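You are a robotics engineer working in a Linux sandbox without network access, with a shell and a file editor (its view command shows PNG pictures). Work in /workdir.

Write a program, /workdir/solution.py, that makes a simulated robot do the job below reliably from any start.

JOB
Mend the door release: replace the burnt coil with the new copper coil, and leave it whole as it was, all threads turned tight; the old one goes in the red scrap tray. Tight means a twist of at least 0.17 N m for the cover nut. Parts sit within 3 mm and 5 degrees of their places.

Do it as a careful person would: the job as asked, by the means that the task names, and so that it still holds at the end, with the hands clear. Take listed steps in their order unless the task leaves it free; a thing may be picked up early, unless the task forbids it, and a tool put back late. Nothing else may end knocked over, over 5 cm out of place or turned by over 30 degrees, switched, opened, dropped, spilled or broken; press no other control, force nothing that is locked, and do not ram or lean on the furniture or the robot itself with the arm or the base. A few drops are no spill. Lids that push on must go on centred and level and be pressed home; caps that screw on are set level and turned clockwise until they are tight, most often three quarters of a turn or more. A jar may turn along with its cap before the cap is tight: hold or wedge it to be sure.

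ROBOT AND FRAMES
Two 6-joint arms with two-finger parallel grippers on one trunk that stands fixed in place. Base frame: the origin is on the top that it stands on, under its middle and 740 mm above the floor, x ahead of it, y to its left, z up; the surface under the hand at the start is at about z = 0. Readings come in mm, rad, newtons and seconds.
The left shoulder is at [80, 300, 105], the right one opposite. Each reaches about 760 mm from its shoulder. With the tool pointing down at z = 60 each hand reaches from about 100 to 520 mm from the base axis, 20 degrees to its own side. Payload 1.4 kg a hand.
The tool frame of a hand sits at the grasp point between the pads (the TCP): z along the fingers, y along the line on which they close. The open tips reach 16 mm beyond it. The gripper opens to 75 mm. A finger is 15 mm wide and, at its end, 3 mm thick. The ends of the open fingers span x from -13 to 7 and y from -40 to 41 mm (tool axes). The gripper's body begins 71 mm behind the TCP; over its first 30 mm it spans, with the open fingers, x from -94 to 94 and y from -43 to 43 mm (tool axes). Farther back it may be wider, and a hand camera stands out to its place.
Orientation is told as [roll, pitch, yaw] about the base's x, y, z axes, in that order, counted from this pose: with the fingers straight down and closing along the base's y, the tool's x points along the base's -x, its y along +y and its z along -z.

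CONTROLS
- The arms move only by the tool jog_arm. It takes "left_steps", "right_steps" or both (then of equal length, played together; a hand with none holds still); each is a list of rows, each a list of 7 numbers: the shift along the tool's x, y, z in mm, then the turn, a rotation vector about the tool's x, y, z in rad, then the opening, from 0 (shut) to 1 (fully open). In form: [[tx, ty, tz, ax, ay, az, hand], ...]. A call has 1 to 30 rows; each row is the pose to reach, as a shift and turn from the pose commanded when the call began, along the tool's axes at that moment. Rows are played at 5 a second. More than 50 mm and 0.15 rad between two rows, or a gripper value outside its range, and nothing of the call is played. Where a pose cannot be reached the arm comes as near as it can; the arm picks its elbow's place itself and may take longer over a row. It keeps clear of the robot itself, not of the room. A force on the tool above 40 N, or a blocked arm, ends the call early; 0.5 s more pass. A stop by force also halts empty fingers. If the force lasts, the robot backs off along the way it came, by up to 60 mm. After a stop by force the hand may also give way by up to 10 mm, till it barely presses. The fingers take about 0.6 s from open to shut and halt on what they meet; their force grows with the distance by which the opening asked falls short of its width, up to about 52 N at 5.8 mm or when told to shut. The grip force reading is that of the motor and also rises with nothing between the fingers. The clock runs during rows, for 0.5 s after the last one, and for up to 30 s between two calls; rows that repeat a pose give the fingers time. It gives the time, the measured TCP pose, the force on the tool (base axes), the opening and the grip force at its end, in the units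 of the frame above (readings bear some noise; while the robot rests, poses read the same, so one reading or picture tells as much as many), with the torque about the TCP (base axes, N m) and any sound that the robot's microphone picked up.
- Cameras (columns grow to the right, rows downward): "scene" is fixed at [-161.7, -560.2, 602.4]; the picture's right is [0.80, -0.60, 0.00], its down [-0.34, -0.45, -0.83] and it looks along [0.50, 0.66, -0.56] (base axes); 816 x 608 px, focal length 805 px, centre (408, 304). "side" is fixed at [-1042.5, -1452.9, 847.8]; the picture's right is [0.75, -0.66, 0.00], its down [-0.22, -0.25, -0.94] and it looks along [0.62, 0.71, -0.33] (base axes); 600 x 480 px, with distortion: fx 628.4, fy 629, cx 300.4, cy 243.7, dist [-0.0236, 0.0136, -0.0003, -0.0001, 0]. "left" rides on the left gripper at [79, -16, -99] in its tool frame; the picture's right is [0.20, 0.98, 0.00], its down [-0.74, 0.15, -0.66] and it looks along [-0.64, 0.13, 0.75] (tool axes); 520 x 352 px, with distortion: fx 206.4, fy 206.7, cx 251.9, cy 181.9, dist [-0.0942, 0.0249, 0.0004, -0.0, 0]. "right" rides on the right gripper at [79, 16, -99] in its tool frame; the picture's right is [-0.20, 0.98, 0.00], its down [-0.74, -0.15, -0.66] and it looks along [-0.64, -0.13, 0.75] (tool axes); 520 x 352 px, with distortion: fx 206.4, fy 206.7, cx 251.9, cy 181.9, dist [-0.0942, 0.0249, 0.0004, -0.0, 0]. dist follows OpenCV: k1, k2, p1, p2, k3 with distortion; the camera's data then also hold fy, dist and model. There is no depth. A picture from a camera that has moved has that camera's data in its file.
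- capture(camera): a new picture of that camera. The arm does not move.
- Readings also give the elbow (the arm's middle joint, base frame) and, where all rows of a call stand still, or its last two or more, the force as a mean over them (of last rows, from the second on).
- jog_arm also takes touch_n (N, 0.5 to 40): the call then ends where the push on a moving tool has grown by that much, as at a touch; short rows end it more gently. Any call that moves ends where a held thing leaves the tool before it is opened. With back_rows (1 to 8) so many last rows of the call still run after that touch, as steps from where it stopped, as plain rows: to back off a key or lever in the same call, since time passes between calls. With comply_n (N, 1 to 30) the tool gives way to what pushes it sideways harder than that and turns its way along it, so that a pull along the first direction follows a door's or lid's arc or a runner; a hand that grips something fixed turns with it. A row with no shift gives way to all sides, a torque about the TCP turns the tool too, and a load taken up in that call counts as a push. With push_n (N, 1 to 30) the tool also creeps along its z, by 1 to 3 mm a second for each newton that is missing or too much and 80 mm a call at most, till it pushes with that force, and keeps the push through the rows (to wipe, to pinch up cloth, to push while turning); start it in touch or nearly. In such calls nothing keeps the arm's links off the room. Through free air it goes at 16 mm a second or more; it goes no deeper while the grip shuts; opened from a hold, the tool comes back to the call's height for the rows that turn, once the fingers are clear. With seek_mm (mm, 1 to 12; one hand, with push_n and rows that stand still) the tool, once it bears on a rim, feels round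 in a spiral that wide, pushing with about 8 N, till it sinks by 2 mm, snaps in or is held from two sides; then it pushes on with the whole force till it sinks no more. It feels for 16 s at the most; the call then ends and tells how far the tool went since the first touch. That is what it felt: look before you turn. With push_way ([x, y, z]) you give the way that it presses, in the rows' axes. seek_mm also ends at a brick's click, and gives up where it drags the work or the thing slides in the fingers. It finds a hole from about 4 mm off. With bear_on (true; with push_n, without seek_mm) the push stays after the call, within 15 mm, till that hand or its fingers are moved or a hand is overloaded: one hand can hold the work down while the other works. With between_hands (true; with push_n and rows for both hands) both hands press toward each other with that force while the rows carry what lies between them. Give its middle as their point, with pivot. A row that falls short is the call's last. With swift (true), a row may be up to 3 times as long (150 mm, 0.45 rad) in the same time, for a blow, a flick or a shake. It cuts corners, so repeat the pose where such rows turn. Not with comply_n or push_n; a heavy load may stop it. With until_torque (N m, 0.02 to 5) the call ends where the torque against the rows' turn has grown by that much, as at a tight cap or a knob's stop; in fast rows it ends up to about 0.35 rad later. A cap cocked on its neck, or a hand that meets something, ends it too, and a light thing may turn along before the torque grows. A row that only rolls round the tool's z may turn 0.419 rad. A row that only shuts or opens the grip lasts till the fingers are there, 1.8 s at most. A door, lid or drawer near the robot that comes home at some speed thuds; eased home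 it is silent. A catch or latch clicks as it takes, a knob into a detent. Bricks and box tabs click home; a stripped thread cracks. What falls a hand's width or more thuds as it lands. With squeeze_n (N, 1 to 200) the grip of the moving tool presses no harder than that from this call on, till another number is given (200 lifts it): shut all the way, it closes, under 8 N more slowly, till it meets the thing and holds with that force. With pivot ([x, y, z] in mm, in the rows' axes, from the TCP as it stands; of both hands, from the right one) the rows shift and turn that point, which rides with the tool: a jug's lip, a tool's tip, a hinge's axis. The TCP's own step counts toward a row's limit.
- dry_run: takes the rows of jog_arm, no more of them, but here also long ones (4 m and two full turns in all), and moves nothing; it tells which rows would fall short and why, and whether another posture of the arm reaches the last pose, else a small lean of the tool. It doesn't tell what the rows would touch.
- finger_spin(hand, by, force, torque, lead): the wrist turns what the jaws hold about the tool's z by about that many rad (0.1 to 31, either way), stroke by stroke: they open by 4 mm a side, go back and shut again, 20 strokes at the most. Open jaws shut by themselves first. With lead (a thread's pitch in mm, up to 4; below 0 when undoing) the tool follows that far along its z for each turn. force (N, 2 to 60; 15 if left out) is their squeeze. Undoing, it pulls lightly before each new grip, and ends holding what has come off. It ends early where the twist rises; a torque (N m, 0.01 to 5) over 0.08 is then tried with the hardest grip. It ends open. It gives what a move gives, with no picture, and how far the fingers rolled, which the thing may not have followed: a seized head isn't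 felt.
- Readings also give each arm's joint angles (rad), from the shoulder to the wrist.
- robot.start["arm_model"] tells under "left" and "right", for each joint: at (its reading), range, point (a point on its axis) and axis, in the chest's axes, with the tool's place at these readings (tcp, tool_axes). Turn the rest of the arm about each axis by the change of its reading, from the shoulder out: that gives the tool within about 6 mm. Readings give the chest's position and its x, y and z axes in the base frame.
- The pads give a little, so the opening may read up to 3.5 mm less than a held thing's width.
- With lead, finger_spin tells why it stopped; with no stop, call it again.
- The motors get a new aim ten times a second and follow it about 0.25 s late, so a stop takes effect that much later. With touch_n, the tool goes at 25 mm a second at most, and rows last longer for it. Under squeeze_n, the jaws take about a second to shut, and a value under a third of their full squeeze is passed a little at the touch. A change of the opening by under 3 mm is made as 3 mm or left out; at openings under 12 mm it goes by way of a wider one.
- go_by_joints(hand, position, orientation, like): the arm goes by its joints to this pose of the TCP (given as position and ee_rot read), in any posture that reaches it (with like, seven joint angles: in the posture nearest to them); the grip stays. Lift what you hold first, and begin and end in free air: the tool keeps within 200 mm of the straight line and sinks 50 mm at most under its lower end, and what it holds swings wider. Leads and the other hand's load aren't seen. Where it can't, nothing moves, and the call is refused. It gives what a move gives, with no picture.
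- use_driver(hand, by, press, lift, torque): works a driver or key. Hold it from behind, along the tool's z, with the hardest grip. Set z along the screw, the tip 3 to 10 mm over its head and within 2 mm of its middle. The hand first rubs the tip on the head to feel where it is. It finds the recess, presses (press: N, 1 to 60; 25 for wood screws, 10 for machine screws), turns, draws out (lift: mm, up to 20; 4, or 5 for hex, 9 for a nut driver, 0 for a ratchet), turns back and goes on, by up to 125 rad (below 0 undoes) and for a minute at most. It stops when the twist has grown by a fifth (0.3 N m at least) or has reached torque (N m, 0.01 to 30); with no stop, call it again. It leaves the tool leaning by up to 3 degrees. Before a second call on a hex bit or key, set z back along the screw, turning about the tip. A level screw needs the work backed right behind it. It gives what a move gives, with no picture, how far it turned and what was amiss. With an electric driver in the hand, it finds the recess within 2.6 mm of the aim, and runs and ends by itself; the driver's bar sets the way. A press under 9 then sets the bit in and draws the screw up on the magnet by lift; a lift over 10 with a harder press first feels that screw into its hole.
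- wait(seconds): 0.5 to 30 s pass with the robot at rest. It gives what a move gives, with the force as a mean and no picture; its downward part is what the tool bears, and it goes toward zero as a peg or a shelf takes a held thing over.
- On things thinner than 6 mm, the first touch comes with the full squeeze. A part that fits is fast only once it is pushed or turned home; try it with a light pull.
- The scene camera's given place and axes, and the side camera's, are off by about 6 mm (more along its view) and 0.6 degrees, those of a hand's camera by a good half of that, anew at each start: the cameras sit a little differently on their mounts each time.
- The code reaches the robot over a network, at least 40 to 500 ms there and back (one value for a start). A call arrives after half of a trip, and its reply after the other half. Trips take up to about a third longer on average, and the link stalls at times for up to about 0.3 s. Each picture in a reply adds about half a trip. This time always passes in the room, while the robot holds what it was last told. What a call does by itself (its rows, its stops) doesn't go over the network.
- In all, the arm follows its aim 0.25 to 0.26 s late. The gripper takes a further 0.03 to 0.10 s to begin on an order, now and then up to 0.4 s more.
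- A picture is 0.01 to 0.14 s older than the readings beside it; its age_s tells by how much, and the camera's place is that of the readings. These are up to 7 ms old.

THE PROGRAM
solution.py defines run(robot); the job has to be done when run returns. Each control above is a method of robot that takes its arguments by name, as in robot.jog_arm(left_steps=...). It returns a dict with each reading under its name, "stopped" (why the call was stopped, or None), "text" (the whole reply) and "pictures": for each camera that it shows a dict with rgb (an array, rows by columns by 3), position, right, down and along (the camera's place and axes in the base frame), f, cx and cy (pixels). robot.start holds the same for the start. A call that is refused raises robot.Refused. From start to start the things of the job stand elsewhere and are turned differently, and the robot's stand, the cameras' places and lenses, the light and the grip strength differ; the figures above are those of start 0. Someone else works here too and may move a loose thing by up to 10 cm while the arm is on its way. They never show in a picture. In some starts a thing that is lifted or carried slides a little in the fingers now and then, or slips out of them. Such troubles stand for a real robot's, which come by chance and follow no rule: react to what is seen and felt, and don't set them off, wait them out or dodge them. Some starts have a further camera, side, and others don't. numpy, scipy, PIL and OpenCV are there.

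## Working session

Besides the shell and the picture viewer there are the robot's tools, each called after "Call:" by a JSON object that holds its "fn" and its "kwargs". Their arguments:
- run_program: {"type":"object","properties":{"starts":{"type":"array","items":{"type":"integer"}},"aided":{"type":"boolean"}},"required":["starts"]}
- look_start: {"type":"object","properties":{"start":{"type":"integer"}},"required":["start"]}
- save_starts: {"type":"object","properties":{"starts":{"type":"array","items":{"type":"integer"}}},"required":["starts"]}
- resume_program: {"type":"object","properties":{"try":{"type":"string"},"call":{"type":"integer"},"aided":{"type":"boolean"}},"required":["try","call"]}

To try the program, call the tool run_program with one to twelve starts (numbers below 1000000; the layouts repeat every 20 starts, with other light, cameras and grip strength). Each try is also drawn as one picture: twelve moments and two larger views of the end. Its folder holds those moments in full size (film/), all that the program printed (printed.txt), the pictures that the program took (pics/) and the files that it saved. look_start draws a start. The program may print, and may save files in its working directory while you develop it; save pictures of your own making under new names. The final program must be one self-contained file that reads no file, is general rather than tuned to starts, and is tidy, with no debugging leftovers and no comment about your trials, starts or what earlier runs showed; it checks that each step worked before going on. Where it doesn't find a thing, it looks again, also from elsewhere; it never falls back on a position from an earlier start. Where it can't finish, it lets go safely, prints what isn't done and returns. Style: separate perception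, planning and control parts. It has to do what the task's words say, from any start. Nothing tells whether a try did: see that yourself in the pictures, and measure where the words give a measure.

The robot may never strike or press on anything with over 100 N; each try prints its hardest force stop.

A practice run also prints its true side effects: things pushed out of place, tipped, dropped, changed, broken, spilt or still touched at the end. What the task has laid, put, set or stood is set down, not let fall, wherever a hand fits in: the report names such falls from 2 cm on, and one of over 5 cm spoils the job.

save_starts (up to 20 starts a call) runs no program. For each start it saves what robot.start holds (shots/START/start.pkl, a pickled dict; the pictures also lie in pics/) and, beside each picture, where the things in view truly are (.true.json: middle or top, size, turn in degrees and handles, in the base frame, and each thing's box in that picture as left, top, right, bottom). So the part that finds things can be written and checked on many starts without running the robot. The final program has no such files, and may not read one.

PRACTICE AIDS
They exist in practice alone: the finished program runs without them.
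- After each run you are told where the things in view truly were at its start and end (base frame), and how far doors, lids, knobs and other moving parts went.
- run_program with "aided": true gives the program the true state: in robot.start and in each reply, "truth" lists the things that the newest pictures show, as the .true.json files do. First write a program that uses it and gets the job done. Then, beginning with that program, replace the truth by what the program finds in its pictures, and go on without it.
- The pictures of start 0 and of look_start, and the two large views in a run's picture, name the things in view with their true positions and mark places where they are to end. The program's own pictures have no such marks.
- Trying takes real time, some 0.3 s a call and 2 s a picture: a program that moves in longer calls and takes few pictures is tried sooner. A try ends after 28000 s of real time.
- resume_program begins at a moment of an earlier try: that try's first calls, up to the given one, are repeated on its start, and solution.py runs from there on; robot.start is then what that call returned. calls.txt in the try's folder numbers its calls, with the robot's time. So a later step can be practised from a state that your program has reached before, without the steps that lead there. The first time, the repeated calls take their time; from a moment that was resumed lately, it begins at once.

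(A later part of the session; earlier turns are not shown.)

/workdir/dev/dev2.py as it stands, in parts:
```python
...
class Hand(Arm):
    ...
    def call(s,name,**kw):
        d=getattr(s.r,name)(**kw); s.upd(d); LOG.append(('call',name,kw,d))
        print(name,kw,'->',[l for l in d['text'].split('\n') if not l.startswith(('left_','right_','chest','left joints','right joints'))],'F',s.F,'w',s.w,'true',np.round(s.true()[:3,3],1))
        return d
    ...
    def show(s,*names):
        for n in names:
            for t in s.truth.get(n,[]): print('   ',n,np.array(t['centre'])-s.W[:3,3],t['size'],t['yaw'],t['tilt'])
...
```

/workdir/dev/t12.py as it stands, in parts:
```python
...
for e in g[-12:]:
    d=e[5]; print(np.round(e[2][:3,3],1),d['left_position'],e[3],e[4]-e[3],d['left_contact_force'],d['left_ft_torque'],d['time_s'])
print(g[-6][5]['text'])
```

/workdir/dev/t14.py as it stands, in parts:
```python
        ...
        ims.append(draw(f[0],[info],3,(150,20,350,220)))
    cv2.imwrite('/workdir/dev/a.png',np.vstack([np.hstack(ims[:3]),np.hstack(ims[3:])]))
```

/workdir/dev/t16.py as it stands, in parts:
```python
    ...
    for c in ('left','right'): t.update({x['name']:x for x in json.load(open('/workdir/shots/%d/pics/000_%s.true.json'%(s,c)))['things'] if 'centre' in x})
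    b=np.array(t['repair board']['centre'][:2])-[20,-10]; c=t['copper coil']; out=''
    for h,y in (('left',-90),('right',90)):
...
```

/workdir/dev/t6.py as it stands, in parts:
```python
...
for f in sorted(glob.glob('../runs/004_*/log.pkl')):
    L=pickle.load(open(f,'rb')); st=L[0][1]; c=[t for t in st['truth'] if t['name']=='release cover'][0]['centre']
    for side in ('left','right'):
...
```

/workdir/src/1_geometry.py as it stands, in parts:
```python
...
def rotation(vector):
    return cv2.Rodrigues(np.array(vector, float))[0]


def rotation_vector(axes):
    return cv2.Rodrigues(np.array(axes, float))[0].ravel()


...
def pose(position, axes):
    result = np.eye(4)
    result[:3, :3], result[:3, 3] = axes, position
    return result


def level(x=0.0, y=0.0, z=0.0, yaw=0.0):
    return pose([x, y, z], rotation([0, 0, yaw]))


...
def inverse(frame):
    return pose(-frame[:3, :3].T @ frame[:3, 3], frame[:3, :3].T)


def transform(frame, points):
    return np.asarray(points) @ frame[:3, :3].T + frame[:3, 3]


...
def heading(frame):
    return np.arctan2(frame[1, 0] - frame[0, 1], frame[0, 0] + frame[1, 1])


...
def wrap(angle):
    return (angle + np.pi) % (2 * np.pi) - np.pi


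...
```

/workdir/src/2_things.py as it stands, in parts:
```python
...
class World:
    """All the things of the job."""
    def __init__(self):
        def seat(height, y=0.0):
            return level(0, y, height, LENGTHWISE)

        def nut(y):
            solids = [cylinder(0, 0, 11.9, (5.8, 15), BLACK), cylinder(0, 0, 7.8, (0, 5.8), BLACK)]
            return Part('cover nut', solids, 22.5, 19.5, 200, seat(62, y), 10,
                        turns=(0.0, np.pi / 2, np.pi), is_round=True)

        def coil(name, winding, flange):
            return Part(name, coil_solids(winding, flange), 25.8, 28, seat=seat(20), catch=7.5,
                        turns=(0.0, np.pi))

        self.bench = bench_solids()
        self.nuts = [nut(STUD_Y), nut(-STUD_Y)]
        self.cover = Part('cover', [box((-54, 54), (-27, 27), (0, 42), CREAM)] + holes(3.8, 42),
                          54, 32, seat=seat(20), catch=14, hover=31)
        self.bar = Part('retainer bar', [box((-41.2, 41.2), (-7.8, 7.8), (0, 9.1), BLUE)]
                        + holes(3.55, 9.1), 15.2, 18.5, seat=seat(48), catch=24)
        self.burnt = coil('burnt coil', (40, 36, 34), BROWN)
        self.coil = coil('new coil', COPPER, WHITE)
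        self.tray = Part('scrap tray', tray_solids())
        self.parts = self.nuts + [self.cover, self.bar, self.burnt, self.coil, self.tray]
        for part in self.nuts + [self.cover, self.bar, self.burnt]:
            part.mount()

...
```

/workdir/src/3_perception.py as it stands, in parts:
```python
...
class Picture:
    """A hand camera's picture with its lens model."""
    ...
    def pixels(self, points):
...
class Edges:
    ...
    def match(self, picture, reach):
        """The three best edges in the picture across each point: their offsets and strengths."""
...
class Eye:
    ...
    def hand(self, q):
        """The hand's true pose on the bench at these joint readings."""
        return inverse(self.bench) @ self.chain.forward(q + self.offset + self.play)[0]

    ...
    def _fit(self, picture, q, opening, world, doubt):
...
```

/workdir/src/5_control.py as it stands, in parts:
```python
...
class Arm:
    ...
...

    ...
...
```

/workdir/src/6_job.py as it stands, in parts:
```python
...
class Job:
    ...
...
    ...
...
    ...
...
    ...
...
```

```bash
            cost = detour + abs(turn) + grip_strain(world, arm, part, frame, grip)
            if takers:
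                cost += min(grip_strain(world, taker, part, frame, other)
                            for taker in takers for other in grips(part))
            options.append((cost, frame))
    if not options:
        raise Unfinished(f'there is no room to put the {part.name} down')
    return min(options, key=lambda option: option[0])[1]


def plan_turning(arms, nut):
    """The arm that can turn a nut farthest in one stroke, with the stroke's lowest and highest yaw."""
    options = []
    for arm in arms:
        position = nut.seat[:3, 3] + [0, 0, nut.grip + 6]
        yaws = arm.azimuth(level(*position)) + np.arange(-2.1, 2.11, 0.05)
        costs = np.array([strain(arm, level(*position, yaw)) for yaw in yaws])
        low = high = costs.argmin()
        limit = costs.min() + 1.5
        while low > 0 and costs[low - 1] < limit:
            low -= 1
        while high < len(yaws) - 1 and costs[high + 1] < limit:
            high += 1
        cost = costs[low:high + 1].mean() - (yaws[high] - yaws[low]) + 0.2 * arm.resting
        options.append((cost, arm, yaws[low], yaws[high]))
    return min(options, key=lambda option: option[0])[1:]


def plan_view(arms, spot):
    """An arm and a hand pose from which its camera looks down on a spot of the bench."""
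    options = [(arm, level(*spot, 135, yaw)) for arm in arms for yaw in (0, -0.8, 0.8, -1.6, 1.6)]
    return min(options, key=lambda option: strain(*option) + 3 * abs(heading(option[1]))
               + 0.03 * np.linalg.norm(option[0].shoulder[:2] - spot))


def search_places(around=None, reach=np.inf):
    """Where a loose thing may stand, on the board or on the mat beside it."""
    spots = grid(np.arange(BOARD_X[0] - 20, BOARD_X[1] + 30, 42),
                 np.arange(BOARD_Y[0] - 20, BOARD_Y[1] + 60, 42))
    if around is not None:
        spots = spots[np.linalg.norm(spots - around, axis=1) < reach]
    on_board = ((spots > (BOARD_X[0], BOARD_Y[0])) & (spots < (BOARD_X[1], BOARD_Y[1]))).all(1)
    return np.c_[spots, np.where(on_board, BOARD_TOP, 0.0)]


E
cat > 5_control.py <<'E'
# ------------------------------------------------------------------------------------------------
# Control
# ------------------------------------------------------------------------------------------------

class Arm:
    """One arm: it follows poses on the bench, leading each joint by what its friction holds back."""

    FRICTION = np.array([0.005, 0.023, 0.021, 0.022, 0.02, 0.019])
    LEAST_TRAVEL = np.array([0.012, 0.02, 0.02, 0.02, 0.02, 0.02])

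    def __init__(self, robot, side):
        start = robot.start
        self.robot, self.side = robot, side
        self.chain = Chain(start['arm_model'][side], np.array(start['chest position']))
        self._read(start)
        self.command, self.jaws = self.reading, self.opening
        self.lead = np.array([self.FRICTION, -self.FRICTION])
        shot = start['pictures'][side]
        camera = pose(shot['position'],
                      nearest_rotation(np.transpose([shot['right'], shot['down'], shot['along']])))
        self.eye = Eye(self.chain, inverse(self.reading) @ camera, self.q)
        self.held, self.resting = None, False

    @property
    def pose(self):
        return self.eye.hand(self.q)

    @property
    def shoulder(self):
        return transform(inverse(self.eye.bench), self.chain.points[0])

    def azimuth(self, frame):
        offset = frame[:3, 3] - self.shoulder
        return np.arctan2(offset[1], offset[0])

    def solve(self, frame, q=None):
        return self.chain.solve(self.eye.bench @ frame, q, self.eye.offset + self.eye.play)

    def capture(self):
        return Picture(self.robot.capture(camera=self.side)['pictures'][self.side])

    def follow(self, frames, jaws=None, **options):
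        """Moves through hand poses and rests at the last. Returns whether a torque stopped it."""
        return self._track(self._joint_path(frames), jaws, **options)

    def line(self, goal, step=10, **options):
        return self.follow(between(self, self.pose, goal, step)[1:], **options)

    def approach(self, goal, point):
        """Comes down to `goal` with every joint moving, and learns how far each fell behind.

        `point` is the point of the hand frame that is to be exact if the hand has to lean.
        """
        end = self.solve(goal, self.q)
        miss = transform(goal, point) - transform(self.eye.hand(end), point)
        goal = level(*miss) @ goal
        end = self.solve(goal, end)
        back = self.solve(raised(goal, 15), end) - end
        jacobian = self.chain.forward(end)[1]
        back[[0, 4, 5]] = 1e-6, -1e-6 * np.sign(jacobian[:3, 0] @ jacobian[:3, 4]), 1e-6
        back = np.where(back < 0, -1, 1) * np.maximum(np.abs(back), self.LEAST_TRAVEL)
        back = np.clip(end + back, self.chain.low, self.chain.high) - end
        path = self._joint_path(between(self, self.pose, raised(goal, 15), 10)[1:-1])
        self._track(path + [end + back * share for share in (1, 1, 0.7, 0.4, 0.15, 0)])
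        side, joints = (back > 0).astype(int), np.arange(6)
        lead = self.lead[side, joints] + 0.5 * (end - self.q) * (np.abs(back) > 0.01)
        sign = np.where(side, -1, 1)
        self.lead[side, joints] = sign * np.clip(sign * lead, self.FRICTION * 0.3 - 0.004,
                                                 self.FRICTION * 1.6 + 0.006)

    def press(self, depth):
        """Goes on straight down from an approach, with the joints' lead as it stands."""
        lead = self.chain.solve(self.command, self.q, slack=0.1) - self.q
        lead = np.clip(lead, self.lead[1], self.lead[0])
        path = self._joint_path(between(self, self.pose, raised(self.pose, -depth), 3)[1:])
        self._play([q + lead for q in path + [path[-1]] * 2], self.jaws)

    def set_jaws(self, opening, squeeze=None):
        """Lets the arm stop pressing, then moves the fingers."""
        options = {} if squeeze is None else {'squeeze_n': squeeze}
        self._play([self.q] * 4, [self.jaws] + [opening] * 3, **options)

    def _joint_path(self, frames):
        path = [self.q]
        for frame in frames:
            path.append(self.solve(frame, path[-1]))
        return path[1:]

    def _track(self, path, jaws=None, **options):
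        last, lead, commands = self.q.copy(), np.zeros(6), []
        for q in path:
            moved = np.abs(q - last) > 0.002
            lead[moved] = np.where(q > last, *self.lead)[moved]
            last[moved] = q[moved]
            commands.append(q + lead)
        return self._play(commands + [commands[-1]] * 2, self.jaws if jaws is None else jaws, **options)

    def _play(self, commands, jaws, **options):
        """Sends joint aims as rows. Returns whether a torque stopped them."""
        steps, last = [], self.command
        for q, opening in zip(commands, np.broadcast_to(jaws, len(commands))):
            frame = self.chain.forward(q)[0]
            motion = untwist(inverse(last) @ frame)
            count = int(max(np.linalg.norm(motion[:3]) / 45, np.linalg.norm(motion[3:]) / 0.14)) + 1
            steps += [(last @ twist(motion * (k + 1) / count), opening) for k in range(count)]
            last = frame
        while steps:
            rows = []
            for frame, opening in steps[:30]:
                motion = untwist(inverse(self.command) @ frame)
                if np.linalg.norm(motion[3:]) > 2.6:
                    break
                rows.append([*(motion * np.tile(TOOL_SIGNS, 2)).tolist(), float(opening) / 75])
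            reply = self.robot.jog_arm(**{self.side + '_steps': rows}, **options)
            (self.command, self.jaws), steps = steps[len(rows) - 1], steps[len(rows):]
            self._read(reply)
            if self._interrupted(reply):
                return True
        return False

    def _interrupted(self, reply):
        stopped, fell_short = reply['stopped'] or '', 'out of reach' in reply['text']
        if 'commanded pose is now the measured' in stopped:
            self.command = self.reading
        elif stopped or fell_short:
            self._read(self.robot.go_by_joints(
                hand=self.side, position=reply[self.side + '_position'],
                orientation=reply[self.side + '_ee_rot'], like=reply[self.side + '_joint angles']))
            self.command = self._frame(reply)
        if 'torque grew' in stopped:
            return True
        if self.held and self.jaws == 0 and self.opening < self.held.width - 4:
            raise Setback(f'the {self.held.name} slipped out of the {self.side} hand')
        if stopped or fell_short:
            raise Setback(stopped or f'the {self.side} arm fell short of a pose')
        return False

    def _frame(self, reply):
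        roll, pitch, yaw = reply[self.side + '_ee_rot']
        return pose(reply[self.side + '_position'],
                    rotation([0, 0, yaw]) @ rotation([0, pitch, 0]) @ rotation([roll, 0, 0]))

    def _read(self, reply):
        self.reading, self.opening = self._frame(reply), reply[self.side + '_grip_width']
        angles = np.array(reply[self.side + '_joint angles'])[self.chain.joints]
        self.q = self.chain.solve(self.reading, angles, slack=0.1)


E
cat > 6_job.py <<'E'
# ------------------------------------------------------------------------------------------------
# The job
# ------------------------------------------------------------------------------------------------

TIGHT_TORQUE = 0.23
GENTLE_SQUEEZE = 15
NUDGES = ((0, 0), (0, 0), (1.3, 0), (-1.3, 0), (0, 1.3), (0, -1.3),
          (1.7, 1.7), (-1.7, -1.7), (1.7, -1.7), (-1.7, 1.7))
LOOKOUTS = ((-30, 220), (70, 220), (-30, 0), (70, 0), (-30, -220), (70, -220))


class Job:
    """The steps of the repair. Each checks its result and can be taken up again after a setback."""

    def __init__(self, robot):
        self.robot, self.world = robot, World()
        self.arms = [Arm(robot, side) for side in ('left', 'right')]
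        self.active = None
        self.turns = {nut: 0.0 for nut in self.world.nuts}

    def steps(self):
        world = self.world
        return ([(f'find the release with the {arm.side} hand', self.survey, arm) for arm in self.arms]
                + [(f'find the {part.name}', self.find, part) for part in (world.tray, world.coil)]
                + [('take a cover nut off', self.remove_nut, nut) for nut in world.nuts]
                + [(f'take the {part.name} off', self.set_aside, part)
                   for part in (world.cover, world.bar)]
                + [('put the burnt coil in the scrap tray', self.scrap, world.burnt)]
                + [(f'fit the {part.name}', self.install, part)
                   for part in (world.coil, world.bar, world.cover)]
                + [('screw a cover nut on tight', self.fasten_nut, nut) for nut in world.nuts])

    def persist(self, step, subject, attempts=6):
        for attempt in range(attempts):
            try:
                if attempt:
                    self.recover()
                return step(subject)
            except Setback as setback:
                print(f'Trying again: {setback}.')
        raise Unfinished('it went wrong too often')

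    def recover(self):
        """Writes off a part that has left the hand, and lifts the hand clear."""
        arm = self.active
        part = arm.held
        if part and arm.opening < part.width - 4:
            part.believe('unknown', arm.pose @ part.pose, None, None)
            arm.held = None
        if not arm.held and arm.jaws == 0:
            arm.set_jaws(min(arm.opening + 16, 75))
        self.travel(arm, arm.pose)

    # Moving and looking

    def use(self, arm):
        for other in self.arms:
            if other is not arm and not other.resting:
                self.rest(other)
        self.active, arm.resting = arm, False

    def rest(self, arm):
        self.active = arm
        self.travel(arm, self.own_side(arm, 270, 330, 150), 75)
        arm.resting = True

    @staticmethod
    def own_side(arm, x, y, z):
        """A level pose given in the robot's frame, with y toward the arm's own side."""
        return inverse(arm.eye.bench) @ level(x, y if arm.side == 'left' else -y, z)

    def travel(self, arm, goal, jaws=None):
        jaws = arm.jaws if jaws is None else jaws
        if arm.eye.bench_found:
            route = plan_route(self.world, arm, goal, max(jaws, arm.opening))
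        else:
            route = between(arm, arm.pose, goal, 22)[1:]
        arm.follow(route, jaws)

    def look(self, arm):
        """Takes a picture and updates the hand and the things in it. Returns it with their fits."""
        picture = arm.capture()
        layers = arm.eye.observe(picture, arm.q, arm.opening, self.world)
        if layers is None:
            raise Setback(f'the {arm.side} hand does not make out the bench')
        return picture, layers

    def survey(self, arm):
        self.use(arm)
        arm.eye.forget_bench()
        for x, y in ((265, 30), (230, 90), (290, -20)):
            self.travel(arm, self.own_side(arm, x, y, 165), 75)
            picture = arm.capture()
            if (arm.eye.calibrate(picture, arm.opening)
                    and arm.eye.find_bench(picture, arm.q, arm.opening, self.world)):
                break
        else:
            raise Unfinished('the release is not to be seen')
        for part in (self.world.tray, self.world.coil):
            if part.place == 'unknown':
                self.spot(arm, picture, part)
        for yaw in (-0.9, 0.9):
            self.travel(arm, level(0, 0, 125, arm.azimuth(np.eye(4)) + yaw))
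            self.look(arm)

    def spot(self, arm, picture, part):
        """Searches one picture for a part. Returns whether it is there."""
        last = None if part.pose is None else part.pose[:2, 3]
        places = search_places(last, 150 if part is self.world.cover else np.inf)
        frame = arm.eye.search(picture, arm.q, arm.opening, self.world, part, places)
        if frame is None:
            return False
        if last is not None and abs(wrap(heading(frame) - heading(part.pose))) > np.pi / 2:
            frame = frame @ level(yaw=np.pi)
        part.lay(frame, doubt=3)
        return True

    def find(self, part):
        """Looks from one place after another for a part whose whereabouts are unknown."""
        if part.place != 'unknown':
            return
        spots = np.array(LOOKOUTS, float)
        if part.pose is not None:
            last = part.pose[:2, 3]
            spots = [last, *spots[np.argsort(np.linalg.norm(spots - last, axis=1))]]
        for spot in spots:
            arm, frame = plan_view([arm for arm in self.arms if arm.held] or self.arms, spot)
            self.use(arm)
            self.travel(arm, frame, None if arm.held else 75)
            if self.spot(arm, self.look(arm)[0], part):
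                return
        raise Unfinished(f'the {part.name} is nowhere to be seen')

    def watch(self, arm, part):
        """Looks, and makes sure that a loose part is still where it was."""
        picture, layers = self.look(arm)
        if part.place == 'loose' and layers[part].quality < GOOD_FIT:
            before, part.place = part.pose, 'unknown'
            if not self.spot(arm, picture, part) or np.linalg.norm(part.pose - before) > 6:
                raise Setback(f'the {part.name} is not where it was')
        return picture

    def settle(self, arm, part, goal, points, tolerance):
        """Approaches `goal()` till the pictures show the hand's `points` where they belong."""
        for attempt in range(8):
            arm.approach(goal(), points().mean(0))
            self.watch(arm, part)
            miss = transform(arm.pose, points()) - transform(goal(), points())
            if (np.linalg.norm(miss[:, :2], axis=1).max() < tolerance * (1 + 0.15 * attempt)
                    and abs(miss[:, 2].mean()) < 2.2):
                return
        raise Setback(f'the {arm.side} hand does not settle at the {part.name}')

    # Taking and placing

    def pick(self, part, arm, grip):
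        self.use(arm)
        self.travel(arm, part.pose @ grip, jaw_opening(part))
        self.watch(arm, part)
        pads = np.array([[-20.0, 0, 0], [20.0, 0, 0]])
        self.settle(arm, part, lambda: part.pose @ grip, lambda: pads, 2.0)
        self.shut(arm, part, part.squeeze)
        self.take_over(arm, part, inverse(arm.pose) @ part.pose)
        self.travel(arm, arm.pose)
        self.look(arm)

    def shut(self, arm, part, squeeze):
        arm.set_jaws(0, squeeze)
        if abs(arm.opening - part.width) > 3:
            arm.set_jaws(jaw_opening(part))
            raise Setback(f'the jaws do not have the {part.name} squarely')

    @staticmethod
    def take_over(arm, part, frame):
        """Notes a part as held; the jaws have centred and squared it."""
        yaw = 0.0 if part.is_round else np.pi * np.round(heading(frame) / np.pi)
        pitch = np.arctan2(frame[0, 2], frame[2, 2])
        frame = pose(frame[:3, 3] * [1, 0, 1], rotation([0, pitch, 0]) @ rotation([0, 0, yaw]))
        spin = 0.0 if part.is_round else 1.0
        part.believe('held', frame, variance(1.5, 0.4, 0.8, 0.012, 0.02, 0.012 * spin),
                     variance(0.3, 0.05, 0.2, 0.002, 0.005, 0.002 * spin), arm)
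        arm.held = part

    def fetch(self, part, targets, arms=None):
        """Gets a part into a hand that can take it to one of `targets()`, by way of the other hand
        and the board if need be. Returns that arm and the best target."""
        arms = arms or self.arms
        for _ in range(4):
            if not part.holder:
                self.find(part)
                cost, arm, grip = plan_pick(self.world, arms, part, targets())
                if cost > MOST_STRAIN:
                    _, arm, grip = plan_pick(self.world, self.arms, part)
                self.pick(part, arm, grip)
            arm = part.holder
            cost, target = min(((grip_strain(self.world, arm, part, target, inverse(part.pose)), target)
                                for target in targets()), key=lambda option: option[0])
            if arm in arms and cost < MOST_STRAIN and self.well_held(part):
                return arm, target
            self.park(part, [other for other in arms if other is not arm or cost < MOST_STRAIN])
        raise Unfinished(f'neither hand can take the {part.name} to its place')

    @staticmethod
    def well_held(part):
        return (tilt(part.pose) < 0.07 and abs(part.pose[0, 3]) < 7
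                and abs(part.pose[2, 3] + part.grip) < 5)

    def park(self, part, takers=()):
        arm = part.holder
        target = plan_parking(self.world, arm, part, takers)
        self.travel(arm, target @ inverse(part.pose))
        self.look(arm)
        self.put_down(arm, part, target)

    def put_down(self, arm, part, target):
        """Lowers the held part till it stands at `target`, lets go and sees that it is there."""
        arm.line(raised(target, 8) @ inverse(part.pose))
        arm.press(13)
        self.look(arm)
        frame = arm.pose @ part.pose
        self.let_go(arm, part)
        part.lay(level(*frame[:2, 3], target[2, 3], heading(frame)))
        self.travel(arm, arm.pose)
        self.watch(arm, part)

    @staticmethod
    def let_go(arm, part):
        arm.set_jaws(jaw_opening(part))
        arm.held = None

    def insert(self, arm, part, target):
        """Brings the held part over its seat and pushes till it has passed the studs' ends or the
        pocket's rim, feeling about if it does not."""
        reach = min(part.size[0], STUD_Y) * (not part.is_round)
        keys = np.array([[-reach, 0, 0], [reach, 0, 0]]) + [0, 0, 38.0 * (part is self.world.cover)]
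        self.travel(arm, raised(target, part.hover) @ inverse(part.pose))
        self.look(arm)
        for nudge in NUDGES:
            if not self.well_held(part):
                raise Setback(f'the {part.name} has slid in the fingers')
            hover = level(*nudge, part.hover) @ target
            self.settle(arm, part, lambda: hover @ inverse(part.pose),
                        lambda: transform(part.pose, keys), 0.8)
            arm.press(self.height(arm, part) - part.catch + 7)
            self.look(arm)
            if self.height(arm, part) < part.catch - 2:
                return
        raise Setback(f'the {part.name} does not go in')

    @staticmethod
    def height(arm, part):
        """How far above its seat the held part is."""
        return (arm.pose @ part.pose)[2, 3] - part.seat[2, 3]

    def check_seated(self, arm, part, picture):
        """Measures a mounted part; if it stands proud or askew, it is noted so, to be fitted anew."""
        frame, quality = arm.eye.measure(picture, arm.q, arm.opening, self.world, part, part.pose,
                                         variance(1, 1, 3, 0.02, 0.03, 0.02))
        if quality < GOOD_FIT or abs(frame[2, 3] - part.seat[2, 3]) > 1.8 or tilt(frame) > 0.05:
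            part.believe('mounted', frame, part.cov, part.drift)
            raise Setback(f'the {part.name} is not down on its seat')

    # Steps

    def set_aside(self, part):
        if part.place == 'mounted':
            _, arm, grip = plan_pick(self.world, self.arms, part)
            self.pick(part, arm, grip)
        if part.holder:
            self.park(part)
        self.find(part)

    def scrap(self, part):
        tray = self.world.tray

        def targets():
            self.find(tray)
            return [tray.pose @ level(z=TRAY_FLOOR, yaw=yaw) for yaw in np.arange(4) * np.pi / 2]

        arm, target = self.fetch(part, targets)
        inside = inverse(tray.pose) @ target
        self.travel(arm, target @ inverse(part.pose))
        self.watch(arm, tray)
        self.put_down(arm, part, tray.pose @ inside)
        if (np.abs((inverse(tray.pose) @ part.pose)[:2, 3]) > tray.size[:2] - 15).any():
            raise Setback('the burnt coil is not in the tray')

    def install(self, part):
        arm, target = self.fetch(part, lambda: [part.seat @ level(yaw=turn) for turn in part.turns])
        self.insert(arm, part, target)
        for extra in (5, 10, 16):
            arm.press(self.height(arm, part) + extra)
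            self.look(arm)
            if self.height(arm, part) < 1.2:
                break
        self.let_go(arm, part)
        part.mount()
        self.travel(arm, arm.pose)
        self.check_seated(arm, part, self.look(arm)[0])

    # Nuts

    def grip_nut(self, arm, nut, yaw, squeeze):
        """Turns the open hand back round a nut on its stud, centres it there and shuts it."""
        def goal():
            return level(*nut.pose[:3, 3] + [0, 0, nut.grip], yaw)

        if np.linalg.norm(arm.pose[:3, 3] - goal()[:3, 3]) > 10:
            self.travel(arm, goal(), jaw_opening(nut))
        else:
            arm.line(goal())
        self.look(arm)
        if (np.abs(arm.pose[:3, 3] - goal()[:3, 3]) > 2.2).any():
            self.settle(arm, nut, goal, lambda: np.zeros((1, 3)), 1.6)
        self.shut(arm, nut, squeeze)

    def turn_nut(self, arm, nut, angle, step=0.1, sink=0.0, **options):
        """Turns the gripped nut, anticlockwise if positive. Returns whether a torque stopped it."""
        start, count = arm.pose, int(abs(angle) / step) + 1
        axis = nut.seat[:2, 3] if nut.holder else nut.pose[:2, 3]
        stopped = arm.follow([level(*axis, start[2, 3] - sink + PITCH * part / (2 * np.pi),
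                                    heading(start) + part)
                              for part in np.linspace(0, angle, count + 1)[1:]], **options)
        turned = (angle + wrap(heading(arm.pose) - heading(start) - angle)) / (2 * np.pi)
        self.turns[nut] += turned
        if not nut.holder:
            nut.pose = raised(nut.pose, PITCH * turned)
        return stopped

    @staticmethod
    def comes_away(arm):
        """Pulls lightly on the gripped nut. Returns whether it is off its thread."""
        start = arm.pose
        arm.line(raised(start, 9), 5)
        return arm.pose[2, 3] - start[2, 3] > 5

    def remove_nut(self, nut):
        if nut.place == 'mounted':
            arm, low, high = plan_turning(self.arms, nut)
            self.use(arm)
            while not nut.holder:
                if self.turns[nut] > 14:
                    raise Unfinished('a cover nut does not come off')
                self.grip_nut(arm, nut, low, nut.squeeze)
                in_hand = inverse(arm.pose) @ nut.pose
                self.turn_nut(arm, nut, high - low)
                if self.turns[nut] > 4 and self.comes_away(arm):
                    self.take_over(arm, nut, level(z=in_hand[2, 3]))
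                else:
                    arm.set_jaws(jaw_opening(nut))
        self.set_aside(nut)

    def start_nut(self, arm, nut, low):
        """Sets a nut on its stud and turns it till its thread holds."""
        arm, target = self.fetch(nut, lambda: [nut.seat @ level(yaw=turn) for turn in nut.turns], [arm])
        self.insert(arm, nut, target)
        height, before = self.height(arm, nut), self.turns[nut]
        room = (heading(arm.pose) - low) % (2 * np.pi)
        self.turn_nut(arm, nut, -room, sink=4)
        if self.comes_away(arm):
            self.turns[nut] = before
            raise Setback('the nut has not caught its thread')
        self.let_go(arm, nut)
        nut.mount(height)

    def fasten_nut(self, nut):
        arm, low, high = plan_turning(self.arms, nut)
        if nut.place != 'mounted':
            self.start_nut(arm, nut, low)
        self.use(arm)
        while self.turns[nut] > 0:
            self.grip_nut(arm, nut, high, GENTLE_SQUEEZE)
            self.turn_nut(arm, nut, -min(high - low, 2 * np.pi * self.turns[nut] + 0.3))
            arm.set_jaws(jaw_opening(nut))
        span, stops = min(high - low, 1.3), 0
        for _ in range(20):
            self.grip_nut(arm, nut, (low + high + span) / 2, nut.squeeze)
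            stopped = self.turn_nut(arm, nut, -span, 0.05, until_torque=TIGHT_TORQUE)
            arm.set_jaws(jaw_opening(nut))
            stops = stops + 1 if stopped else 0
            if stops == 2:
                break
        else:
            raise Unfinished('a cover nut does not get tight')
        self.travel(arm, arm.pose)
        self.check_seated(arm, nut, self.look(arm)[0])

    def withdraw(self):
        """Sets down what a hand still holds and takes both hands away."""
        for arm in self.arms:
            for _ in range(3):
                try:
                    if not arm.resting:
                        self.active = arm
                        self.recover()
                        if arm.held:
                            self.park(arm.held)
                        self.rest(arm)
                except (Setback, Unfinished, self.robot.Refused) as trouble:
                    print(f'While withdrawing: {trouble}.')


def run(robot):
    job = Job(robot)
    steps = job.steps()
    for number, (name, step, subject) in enumerate(steps):
        try:
            job.persist(step, subject)
        except (Unfinished, robot.Refused) as trouble:
            print(f'Stopped: {trouble}. Not done: ' + '; '.join(left[0] for left in steps[number:]))
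            break
        print(f'Done: {name}.')
    job.withdraw()
E
python - <<'E'
s=open('1_geometry.py').read()
s=s.replace("def rotation(vector):","TOOL_SIGNS = np.array([-1.0, 1.0, -1.0])  # The tool's axes in the hand frame.\n\n\ndef rotation(vector):",1)
open('1_geometry.py','w').write(s)
s=open('3_perception.py').read()
s=s.replace('''        self.bench, self.offset, self.play = np.eye(4), np.zeros(6), np.zeros(6)
''','''        self.forget_bench()

    def forget_bench(self):
        self.bench, self.bench_found = np.eye(4), False
        self.offset, self.play = np.zeros(6), np.zeros(6)
''')
s=s.replace('''        self.bench = np.eye(4)
        ground = inverse(self.hand(q) @ self.mount)
        table''','''        ground = inverse(self.hand(q) @ self.mount)
        table''')
s=s.replace('''        if not trials:
            return False
        self.bench = max(trials, key=lambda trial: trial[0])[1]
        return all(self.observe(picture, q, opening, world) for _ in range(2))
''','''        support, self.bench = max(trials, key=lambda trial: trial[0], default=(0.0, self.bench))
        self.bench_found = support > GOOD_FIT and self.observe(picture, q, opening, world) is not None
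        if not self.bench_found:
            self.forget_bench()
        return self.bench_found
''')
open('3_perception.py','w').write(s)
E
cat > /workdir/build.sh <<'E'
#!/bin/bash
cd /workdir; cat src/[1-6]_*.py > dev/core.py; python -c "import sys; sys.path.insert(0,'dev'); import core"
E
chmod +x /workdir/build.sh; /workdir/build.sh; wc -l /workdir/dev/core.py
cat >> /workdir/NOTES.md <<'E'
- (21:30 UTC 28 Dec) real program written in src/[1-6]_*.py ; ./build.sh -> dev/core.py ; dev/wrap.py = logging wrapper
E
```

```text
1593 /workdir/dev/core.py
```

```bash
cd /workdir; cat > dev/wrap.py <<'E'
import sys,os,pickle,copy,time,traceback
sys.path.insert(0,'/workdir/dev')
import importlib, numpy as np, cv2
core=importlib.import_module(os.environ.get('CORE','core'))
np.set_printoptions(precision=2,suppress=True,linewidth=220)
KEY=['nutA','nutB','cover','bar','burnt','coil','tray']
TN={'cover nut':'nut','release cover':'cover','copper coil':'coil','burnt coil':'burnt','red scrap tray':'tray'}
class S: n=0; out=None; truth=None; origin=None; looks=0; job=None; t=0
def say(*a):
    if S.out: print('[%d]'%S.n,*a,file=S.out,flush=True)
def f(v,k=1): return '('+' '.join('%.*f'%(k,x) for x in v)+')'
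def pf(T):
    y=core.heading(T); l=core.rotation_vector(core.rotation([0,0,-y])@T[:3,:3])
    return f(T[:3,3])+f(np.degrees([l[0],l[1],y]))
class Proxy:
    def __init__(s,r): s.r=r; s.start=r.start; s.Refused=r.Refused; s.note(r.start)
    def note(s,d):
        if 'truth' in d:
            S.truth=[t for t in d['truth'] if 'centre' in t and 'size' in t]
            for t in S.truth:
                if t['name']=='repair board' and S.origin is None: S.origin=np.array([t['centre'][0]-20,t['centre'][1]+10,0])
    def __getattr__(s,name):
        def call(**kw):
            S.n+=1
            try: d=getattr(s.r,name)(**kw)
            except s.Refused as e: S.n-=1; say('REFUSED',name,e); raise
            s.note(d)
            if name=='capture': S.shot=d['pictures'][kw['camera']]
            else:
                side='left' if 'left_steps' in kw or kw.get('hand')=='left' else 'right'
                extra=[l for l in d['text'].split('\n') if not l.startswith(('left_','right_','chest','time_s','left joints','right joints','stops so far'))]
                rows=kw.get(side+'_steps',[]); S.t=d.get('time_s')
                say('   ',name,side,len(rows),{k:v for k,v in kw.items() if not k.endswith('steps')} or '','t',S.t,'w',d.get(side+'_grip_width'),'F',d.get(side+'_contact_force'),'Mz',d.get(side+'_ft_torque',[0]*3)[2],extra or '')
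            return d
        return call
def states(w): return [(p.place,None if p.pose is None else p.pose.copy(),p.cov,p.drift) for p in w.parts]
def truth_of(key,est):
    if not S.truth or S.origin is None: return None
    c=[t for t in S.truth if TN.get(t['name'],'bar' if ('bar' in t['name'] or 'retain' in t['name']) else None)==key.rstrip('AB')]
    if not c: return None
    return min(c,key=lambda t:np.linalg.norm(np.array(t['centre'])-S.origin-est))
def mid(p,T): return core.transform(T,[0,0,{'cover nut':8,'retainer bar':5}.get(p.name,p.size[2]/2)])
def install():
    E=core.Eye; obs=E.observe
    def observe(s,picture,q,opening,world):
        snap=dict(eye=copy.deepcopy(s),states=states(world),q=q,opening=opening,shot={k:v for k,v in S.shot.items() if k!='rgb'},png=cv2.imencode('.png',S.shot['rgb'])[1],truth=S.truth,origin=S.origin)
        pickle.dump(snap,open('look_%04d.pkl'%S.n,'wb')); before=s.hand(q); t0=time.time(); S.looks+=1
        L=obs(s,picture,q,opening,world)
        if L is None: say('LOOK FAILED',pf(before)); return L
        H=s.hand(q); txt=''
        for k,p in zip(KEY,world.parts):
            if p in L and L[p].sought>3:
                txt+=' %s:%.2f/%d'%(k,L[p].quality,L[p].sought)
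                T=H@p.pose if p.place=='held' else p.pose; t=truth_of(k,mid(p,T))
                if p.place=='held': txt+='HELD'+pf(p.pose)+'at'+pf(T)
                if t:
                    e=mid(p,T)-(np.array(t['centre'])-S.origin)
                    if np.abs(e).max()>1.3 or p.place=='held': txt+='err'+f(e)+('tilt%s'%t['tilt'] if t['tilt'] else '')
        say('look',pf(H),'jump',f(H[:3,3]-before[:3,3]),'bench:%.2f/%d'%(L['bench'].quality,L['bench'].sought)+txt,'%.1fs'%(time.time()-t0))
        return L
    E.observe=observe
    def traced(cls,name):
        fn=getattr(cls,name)
        def g(*a,**k):
            def nm(x):
                if isinstance(x,core.Part): return KEY[S.job.world.parts.index(x)]
                if isinstance(x,core.Arm): return x.side
                if isinstance(x,np.ndarray) and x.shape==(4,4): return pf(x)
                if isinstance(x,(float,int,bool,np.bool_)): return '%.2f'%x
                if isinstance(x,tuple): return '<'+' '.join(nm(y) for y in x)+'>'
                return ''
            say('>',name,*[nm(x) for x in a])
            try: r=fn(*a,**k)
            except (core.Setback,core.Unfinished) as e: say('<',name,'RAISED',e); raise
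            if r is not None: say('<',name,nm(r))
            return r
        setattr(cls,name,staticmethod(g) if isinstance(cls,type) and isinstance(cls.__dict__[name],staticmethod) else g)
    for n in 'survey spot find travel settle pick park put_down insert check_seated turn_nut comes_away start_nut recover rest'.split():
        if hasattr(core.Job,n): traced(core.Job,n)
    for n in 'plan_pick plan_parking plan_turning'.split(): traced(core,n)
    traced(core.Arm,'press'); traced(core.Arm,'approach'); traced(E,'measure'); traced(E,'calibrate')
def checkpoint(job,i):
    r=job.robot; job.robot=None
    for a in job.arms: a.robot=None
    pickle.dump((job,S.n,S.origin),open('ck_%02d.pkl'%i,'wb')); say('CHECKPOINT step',i,'call',S.n)
    job.robot=r
    for a in job.arms: a.robot=r
def load(path):
    job,n,o=pickle.load(open(path,'rb')); w=core.World(); job.world.bench=w.bench
    for p,q in zip(job.world.parts,w.parts):
        for k,v in q.__dict__.items():
            if k not in ('pose','cov','drift','place','holder') and (k in ('solids','grip','hover','catch','size','squeeze','width') or not hasattr(p,k)): setattr(p,k,v)
    return job,n,o
def run(robot,resume=None,first=0,upto=99,after=None):
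    S.out=open('trace.txt','w'); install(); robot=Proxy(robot); t0=time.time()
    if resume:
        job,S.n,S.origin=load('/workdir/runs/%s/ck_%02d.pkl'%(resume,first)); job.robot=robot
        for a in job.arms: a.robot=robot
    else: job=core.Job(robot)
    S.job=job; steps=job.steps(); ok=True
    try:
        for i,(name,step,subject) in enumerate(steps):
            if i<first: continue
            checkpoint(job,i)
            if i>=upto: break
            say('STEP',i,name)
            try: job.persist(step,subject)
            except (core.Unfinished,robot.Refused) as e:
                print('STOPPED at step',i,name,e); ok=False; break
        if after: after(job,robot)
        if upto==99 or not ok: job.withdraw()
    except Exception:
        traceback.print_exc(); ok=False; say(traceback.format_exc())
    for a in job.arms: say(a.side,'offset',f(a.eye.offset*1e3,0),'bench',pf(a.eye.bench),'origin',S.origin,'lead',f(a.lead[0]*1e3,0),f(a.lead[1]*1e3,0))
    print('OK' if ok else 'FAILED','calls',S.n,'looks',S.looks,'t',S.t,'real %.0f'%(time.time()-t0))
def replay(path):
    s=pickle.load(open(path,'rb')); w=core.World()
    for p,st in zip(w.parts,s['states']): p.place,p.pose,p.cov,p.drift=st
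    shot=dict(s['shot'],rgb=cv2.imdecode(s['png'],1)); S.truth,S.origin=s['truth'],s['origin']
    return s['eye'],core.Picture(shot),s['q'],s['opening'],w
def draw(pic,layers,k=2,crop=None,gain=1.2):
    im=cv2.resize((pic.rgb*gain).clip(0,255).astype(np.uint8)[:,:,::-1],None,fx=k,fy=k,interpolation=cv2.INTER_CUBIC)
    for l in layers:
        e=l.edges
        if e is None or not len(e): continue
        uv=pic.pixels(core.transform(l.pose,e.points)); o,st=e.match(pic,2); m=o-((uv-e.pixels)*e.across).sum(1)[:,None]; ok=(st*(np.abs(m)<1)).max(1)
        for p,g,pale in zip(uv,ok,e.pale):
            cv2.circle(im,tuple(int(v) for v in np.round(((p+.5)*k-.5)*16)),14,((255,200,0) if pale else (0,255,0)) if g>.3 else (0,0,255),-1,cv2.LINE_AA,4)
    return im if crop is None else im[crop[1]*k:crop[3]*k,crop[0]*k:crop[2]*k]
E
cat > dev/show.py <<'E'
# python dev/show.py RUN n1,n2 cols k [crop]  -> dev/a.png ; refits with current core
import sys; sys.path.insert(0,'/workdir/dev')
from wrap import *
ims=[]
for item in sys.argv[2].split(','):
    run,n=item.split('@') if '@' in item else (sys.argv[1],item)
    eye,pic,q,w,world=replay('/workdir/runs/%s/look_%04d.pkl'%(run,int(n))); b=eye.hand(q)
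    L=eye.observe(pic,q,w,world); ok=L is not None
    if not ok: L=eye._fit(pic,q,w,world,1)[0]
    print(item,ok,pf(eye.hand(q)),'jump',f(eye.hand(q)[:3,3]-b[:3,3]),*['%s:%.2f/%d'%(k,L[p].quality,L[p].sought)+(pf(p.pose) if k!='bench' and p.place=='held' else '') for k,p in zip(['bench']+KEY,['bench']+world.parts) if p in L and L[p].sought>2])
    ims.append(draw(pic,L.values(),int(sys.argv[4]),eval(sys.argv[5]) if len(sys.argv)>5 else None))
c=int(sys.argv[3])
while len(ims)%c: ims.append(ims[0]*0)
cv2.imwrite('/workdir/dev/a.png',np.vstack([np.hstack(ims[i:i+c]) for i in range(0,len(ims),c)]))
E
cat > solution.py <<'E'
import sys; sys.path.insert(0,'/workdir/dev')
import wrap
def after(job,robot):
    arm=job.active
    print(robot.dry_run(**{arm.side+'_steps':[[0,0,-10,0,0,0,1],[0,0,-200,0,0,0,1]]})['text'])
    core=wrap.core
    arm.line(core.level(20,0,0)@arm.pose); a=arm.reading.copy(); print('lag',wrap.pf(core.inverse(arm.command)@arm.reading))
    try: arm._play([arm.q+[0,0,0,0.2,0,0]],75)
    except core.Setback as e: print(e)
    print('after resync',wrap.pf(core.inverse(arm.command)@arm.reading))
    arm._play([arm.q]*3,75); print('hold',wrap.pf(core.inverse(arm.command)@arm.reading))
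    for d in (10,-20,20):
        g=core.level(d,d,-abs(d)/2)@arm.pose; arm.line(g); print(wrap.pf(core.inverse(g)@arm.pose))
def run(robot): wrap.run(robot,upto=4,after=after)
E
```

```text
(no output)
```

Call:
{"fn": "run_program", "kwargs": {"starts": [0], "aided": true}}

```text
start 0: the program ran to its end; ended at 61 s after 22 calls; force stops 0; side effects: none; picture: runs/021_start0/film.png
truly, at the start (base frame, mm): copper coil middle [308.0, 304.0, 22.0], turned 171.0 degrees; release cover middle [335.0, 10.0, 41.0], turned -90.0 degrees; cover nut middle [335.0, 42.0, 70.0], turned -90.0 degrees; cover nut middle [335.0, -22.0, 70.0], turned -90.0 degrees; red scrap tray top [355.0, -265.0, 12.0], turned -90.0 degrees; red scrap tray middle [355.0, -265.0, 22.0], turned -90.0 degrees; orange t-shirt middle [617.0, 433.0, 44.0], its own corners (two of the hem, then the upper outer ends) [[523.0, 425.0, 4.0], [627.0, 452.0, 2.0], [536.0, 304.0, 12.0], [548.0, 492.0, 1.0]], the middle of its top edge [727.0, 401.0, 4.0], 12% lying open; yellow duster middle [617.0, -422.0, 21.0], its own corners [[702.0, -378.0, 1.0], [663.0, -466.0, 1.0], [667.0, -451.0, 3.0], [561.0, -332.0, 1.0]], 22% lying open; release body middle [335.0, -20.0, 40.0], turned -90.0 degrees; repair board middle [355.0, 0.0, 8.0], turned -90.0 degrees; brown postal box middle [348.0, -415.0, -193.0], turned -90.0 degrees; release leaflet middle [635.0, 37.0, 133.0], turned -90.0 degrees; brown postal box back wall middle [454.0, -415.0, -193.0], turned to -0.0 degrees (shut 90.0, open 0.0); brown postal box lid middle [555.0, -415.0, -193.0], turned to 0.0 degrees (shut 90.0, open 0.0); brown postal box right side middle [348.0, -531.0, -193.0], turned to 0.0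 degrees (shut 90.0, open 0.0); brown postal box right back ear middle [454.0, -530.0, -193.0], turned to 0.0 degrees (shut 90.0, open 0.0)
truly, at the end (base frame, mm): copper coil middle [308.0, 304.0, 22.0], turned 171.0 degrees; release cover middle [335.0, 10.0, 41.0], turned -90.0 degrees; cover nut middle [335.0, 42.0, 70.0], turned -90.0 degrees; cover nut middle [335.0, -22.0, 70.0], turned -90.0 degrees; red scrap tray top [355.0, -265.0, 12.0], turned -90.0 degrees; repair board middle [355.0, 0.0, 8.0], turned -90.0 degrees; release body middle [335.0, -20.0, 40.0], turned -90.0 degrees; release leaflet middle [635.0, 37.0, 133.0], turned -90.0 degrees; red scrap tray middle [355.0, -265.0, 22.0], turned -90.0 degrees; orange t-shirt middle [617.0, 433.0, 44.0], its own corners (two of the hem, then the upper outer ends) [[523.0, 425.0, 4.0], [627.0, 452.0, 2.0], [536.0, 304.0, 12.0], [548.0, 492.0, 1.0]], the middle of its top edge [727.0, 401.0, 4.0], 12% lying open
truly, parts that move: brown postal box back wall turns from 90 (shut) to 0 (open) degrees: -0 at the start, -0 to -0 on the way, -0 at the end; brown postal box lid turns from 90 (shut) to 0 (open) degrees: 0 at the start, 0 to 0 on the way, 0 at the end; brown postal box right side turns from 90 (shut) to 0 (open) degrees: 0 at the start, 0 to 0 on the way, 0 at the end; brown postal box right back ear turns from 90 (shut) to 0 (open) degrees: 0 at the start, 0 to 0 on the way, 0 at the end; brown postal box inner wall turns from 90 (shut) to 0 (open) degrees: 0 at the start, 0 to 0 on the way, 0 at the end; brown postal box right front ear turns from 90 (shut) to 0 (open) degrees: -0 at the start, -0 to -0 on the way, -0 at the end
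right hand would fall short: row 1, 2 (row 1: joint 4 at its end (1 is at the shoulder); short by 8.0 mm and 0.0 rad; no clear posture reaches the last pose from here)
lag (-0.6 7.2 6.8)(0.6 0.1 -0.6)
the right arm fell short of a pose
after resync (0.5 0.7 -0.9)(0.2 0.0 -0.0)
hold (0.3 0.1 -0.0)(0.0 0.0 -0.0)
(1.4 -1.4 -0.5)(-1.0 -0.8 0.4)
(-0.9 1.5 -7.9)(0.9 0.7 -0.5)
(0.4 -0.6 1.2)(-0.1 -0.1 0.4)
OK calls 22 looks 6 t 60.9 real 65
```

```bash
cd /workdir; cut -c1-260 runs/021_start0/trace.txt; ls runs/021_start0
```

```text
[0] CHECKPOINT step 0 call 0
[0] STEP 0 find the release with the left hand
[0] > survey  left
[0] > rest  right
[0] > travel  right (270.0 -330.0 150.0)(0.0 0.0 0.0) 75.00
[1]     jog_arm right 9  t 2.5 w 75.0 F [5.5, 1.3, 2.0] Mz -0.05 
[1] > travel  left (265.0 30.0 165.0)(0.0 0.0 0.0) 75.00
[2]     jog_arm left 16  t 6.3 w 75.0 F [-6.2, 7.2, -6.2] Mz -0.1 
[3] > calibrate   75.00
[3] < calibrate 1.00
[3] look (-63.8 32.0 163.4)(1.0 1.0 -1.3) jump (3.1 -17.8 -1.1) bench:0.95/270 nutA:0.87/29 nutB:0.71/7 cover:0.76/53 0.2s
[3] > spot  left  tray
[3] > measure    75.00  tray (21.0 -275.0 8.0)(0.0 0.0 92.3) 
[3] < measure <(20.1 -276.6 8.0)(0.0 0.0 90.1) 0.61>
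[3] > measure    75.00  tray (18.0 -275.0 8.0)(0.0 0.0 87.7) 
[3] < measure <(19.4 -276.4 8.0)(0.0 0.0 89.2) 0.72>
[3] > measure    75.00  tray (21.0 -275.0 8.0)(0.0 0.0 96.9) 
[3] < measure <(20.8 -276.2 8.0)(0.0 0.0 91.2) 0.66>
[3] > measure    75.00  tray (15.0 -275.0 8.0)(0.0 0.0 83.1) 
[3] < measure <(18.8 -276.2 8.0)(0.0 0.0 88.3) 0.67>
[3] < spot 1.00
[3] > spot  left  coil
[3] > measure    75.00  coil (-30.0 292.0 8.0)(0.0 0.0 180.0) 
[3] < measure <(-28.0 293.8 8.0)(0.0 0.0 173.1) 0.64>
[3] > measure    75.00  coil (-27.0 292.0 8.0)(0.0 0.0 165.0) 
[3] < measure <(-27.5 294.1 8.0)(0.0 0.0 170.7) 0.74>
[3] > measure    75.00  coil (-30.0 292.0 8.0)(0.0 0.0 180.0) 
[3] < measure <(-28.0 293.8 8.0)(0.0 0.0 173.1) 0.64>
[3] > measure    75.00  coil (9.0 -107.0 8.0)(0.0 0.0 180.0) 
[3] < measure <(9.0 -107.0 8.0)(0.0 0.0 180.0) 0.00>
[3] < spot 1.00
[3] > travel  left (0.0 0.0 125.0)(0.0 0.0 -104.2)
[4]     jog_arm left 23  t 20.8 w 75.0 F [-0.5, 0.8, 3.1] Mz 0.09 
[5] look (7.7 6.2 124.5)(-0.7 0.4 -103.8) jump (7.5 4.1 0.3) bench:0.87/178 nutA:0.84/33 nutB:0.86/29 cover:0.81/63 0.2s
[5] > travel  left (0.0 0.0 125.0)(0.0 0.0 2.6)
[6]     jog_arm left 23  t 26.6 w 75.0 F [5.8, -7.3, 2.1] Mz -0.13 
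[7] look (-5.2 -2.4 118.3)(0.7 0.9 2.0) jump (-4.2 -3.5 -1.1) bench:0.88/221 nutA:0.89/35 nutB:0.83/33 cover:0.88/69 coil:0.55/78err(0.5 2.5 -0.0) tray:0.80/52err(-0.9 -1.7 0.0) 0.2s
[7] CHECKPOINT step 1 call 7
[7] STEP 1 find the release with the right hand
[7] > survey  right
[7] > rest  left
[7] > travel  left (-45.2 318.4 149.8)(-0.0 -0.0 -0.9) 75.00
[8]     jog_arm left 19  t 31.5 w 75.0 F [5.9, -1.4, 2.4] Mz 0.08 
[8] > travel  right (265.0 -30.0 165.0)(0.0 0.0 0.0) 75.00
[9]     jog_arm right 16  t 35.3 w 75.0 F [-5.5, -6.8, -5.3] Mz 0.04 
[10] > calibrate   75.00
[10] < calibrate 1.00
[10] look (-70.6 -37.2 165.2)(1.8 -1.4 -5.0) jump (-1.4 -3.1 0.9) bench:0.89/238 nutA:0.77/12 nutB:0.89/28 cover:0.78/53 tray:0.90/99err(-0.5 -1.4 0.0) 0.2s
[10] > travel  right (0.0 0.0 125.0)(0.0 0.0 -7.9)
[11]     jog_arm right 9  t 44.7 w 75.0 F [-8.0, -7.6, -3.9] Mz 0.05 
[12] look (-6.0 10.0 122.6)(2.3 -1.7 -7.9) jump (-5.9 7.4 -0.9) bench:0.85/184 nutA:0.85/34 nutB:0.85/29 cover:0.88/78 tray:0.63/128 0.2s
[12] > travel  right (0.0 0.0 125.0)(0.0 0.0 99.9)
[13]     jog_arm right 24  t 50.6 w 75.0 F [7.5, 9.2, 2.5] Mz -0.05 
[14] look (1.7 -2.9 118.0)(-1.3 -0.9 99.9) jump (2.1 -0.0 -1.0) bench:0.92/56 nutA:0.91/36 nutB:0.78/34 cover:0.87/48 0.2s
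[14] CHECKPOINT step 2 call 14
[14] STEP 2 find the scrap tray
[14] > find  tray
[14] CHECKPOINT step 3 call 14
[14] STEP 3 find the new coil
[14] > find  coil
[14] CHECKPOINT step 4 call 14
[15]     dry_run right 2  t None w None F None Mz 0 ['right hand would fall short: row 1, 2 (row 1: joint 4 at its end (1 is at the shoulder); short by 8.0 mm and 0.0 rad; no clear posture reaches the last pose from here)']
[16]     jog_arm right 5  t 52.8 w 75.0 F [-5.6, -6.3, -3.7] Mz -0.05 
[17]     jog_arm right 2  t 53.6 w 75.0 F [3.1, 5.2, 3.1] Mz -0.07 ['right hand out of reach, approached as far as the arm can: row 1 (row 1: joint 4 at its end (1 is at the shoulder); short by 14.0 mm and 0.052 rad)']
[18]     go_by_joints right 0 {'hand': 'right', 'position': [359.7, 10.8, 118.7], 'orientation': [-0.045, -0.039, 1.831], 'like': [0.885, 0.733, 0.0, 0.841, 1.508, 1.566, -0.944]} t 54.5 w 75.0 F [-3.7, -4.4, -3.1] Mz -0.03 
[19]     jog_arm right 3  t 55.7 w 75.0 F [-0.4, -1.3, -1.6] Mz 0.03 
[20]     jog_arm right 4  t 57.2 w 75.0 F [-9.2, -10.4, -4.8] Mz -0.08 
[21]     jog_arm right 6  t 59.0 w 75.0 F [8.8, 9.7, 2.9] Mz 0.08 
[22]     jog_arm right 6  t 60.9 w 75.0 F [-9.1, -10.5, -3.8] Mz -0.07 
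[22] left offset (-7 -1 15 56 2 -23) bench (320.2 12.4 0.1)(0.0 -0.0 0.9) origin [335.  10.   0.] lead (5 23 21 22 20 19) (-5 -23 -21 -22 -20 -19)
[22] right offset (3 -5 5 -5 7 66) bench (334.7 11.8 0.3)(-0.0 0.0 0.7) origin [335.  10.   0.] lead (5 23 21 22 20 19) (-5 -23 -21 -22 -20 -19)
calls.txt
ck_00.pkl
ck_01.pkl
ck_02.pkl
ck_03.pkl
ck_04.pkl
film
film.png
look_0003.pkl
look_0005.pkl
look_0007.pkl
look_0010.pkl
look_0012.pkl
look_0014.pkl
pics
printed.txt
solution.py
trace.txt
```

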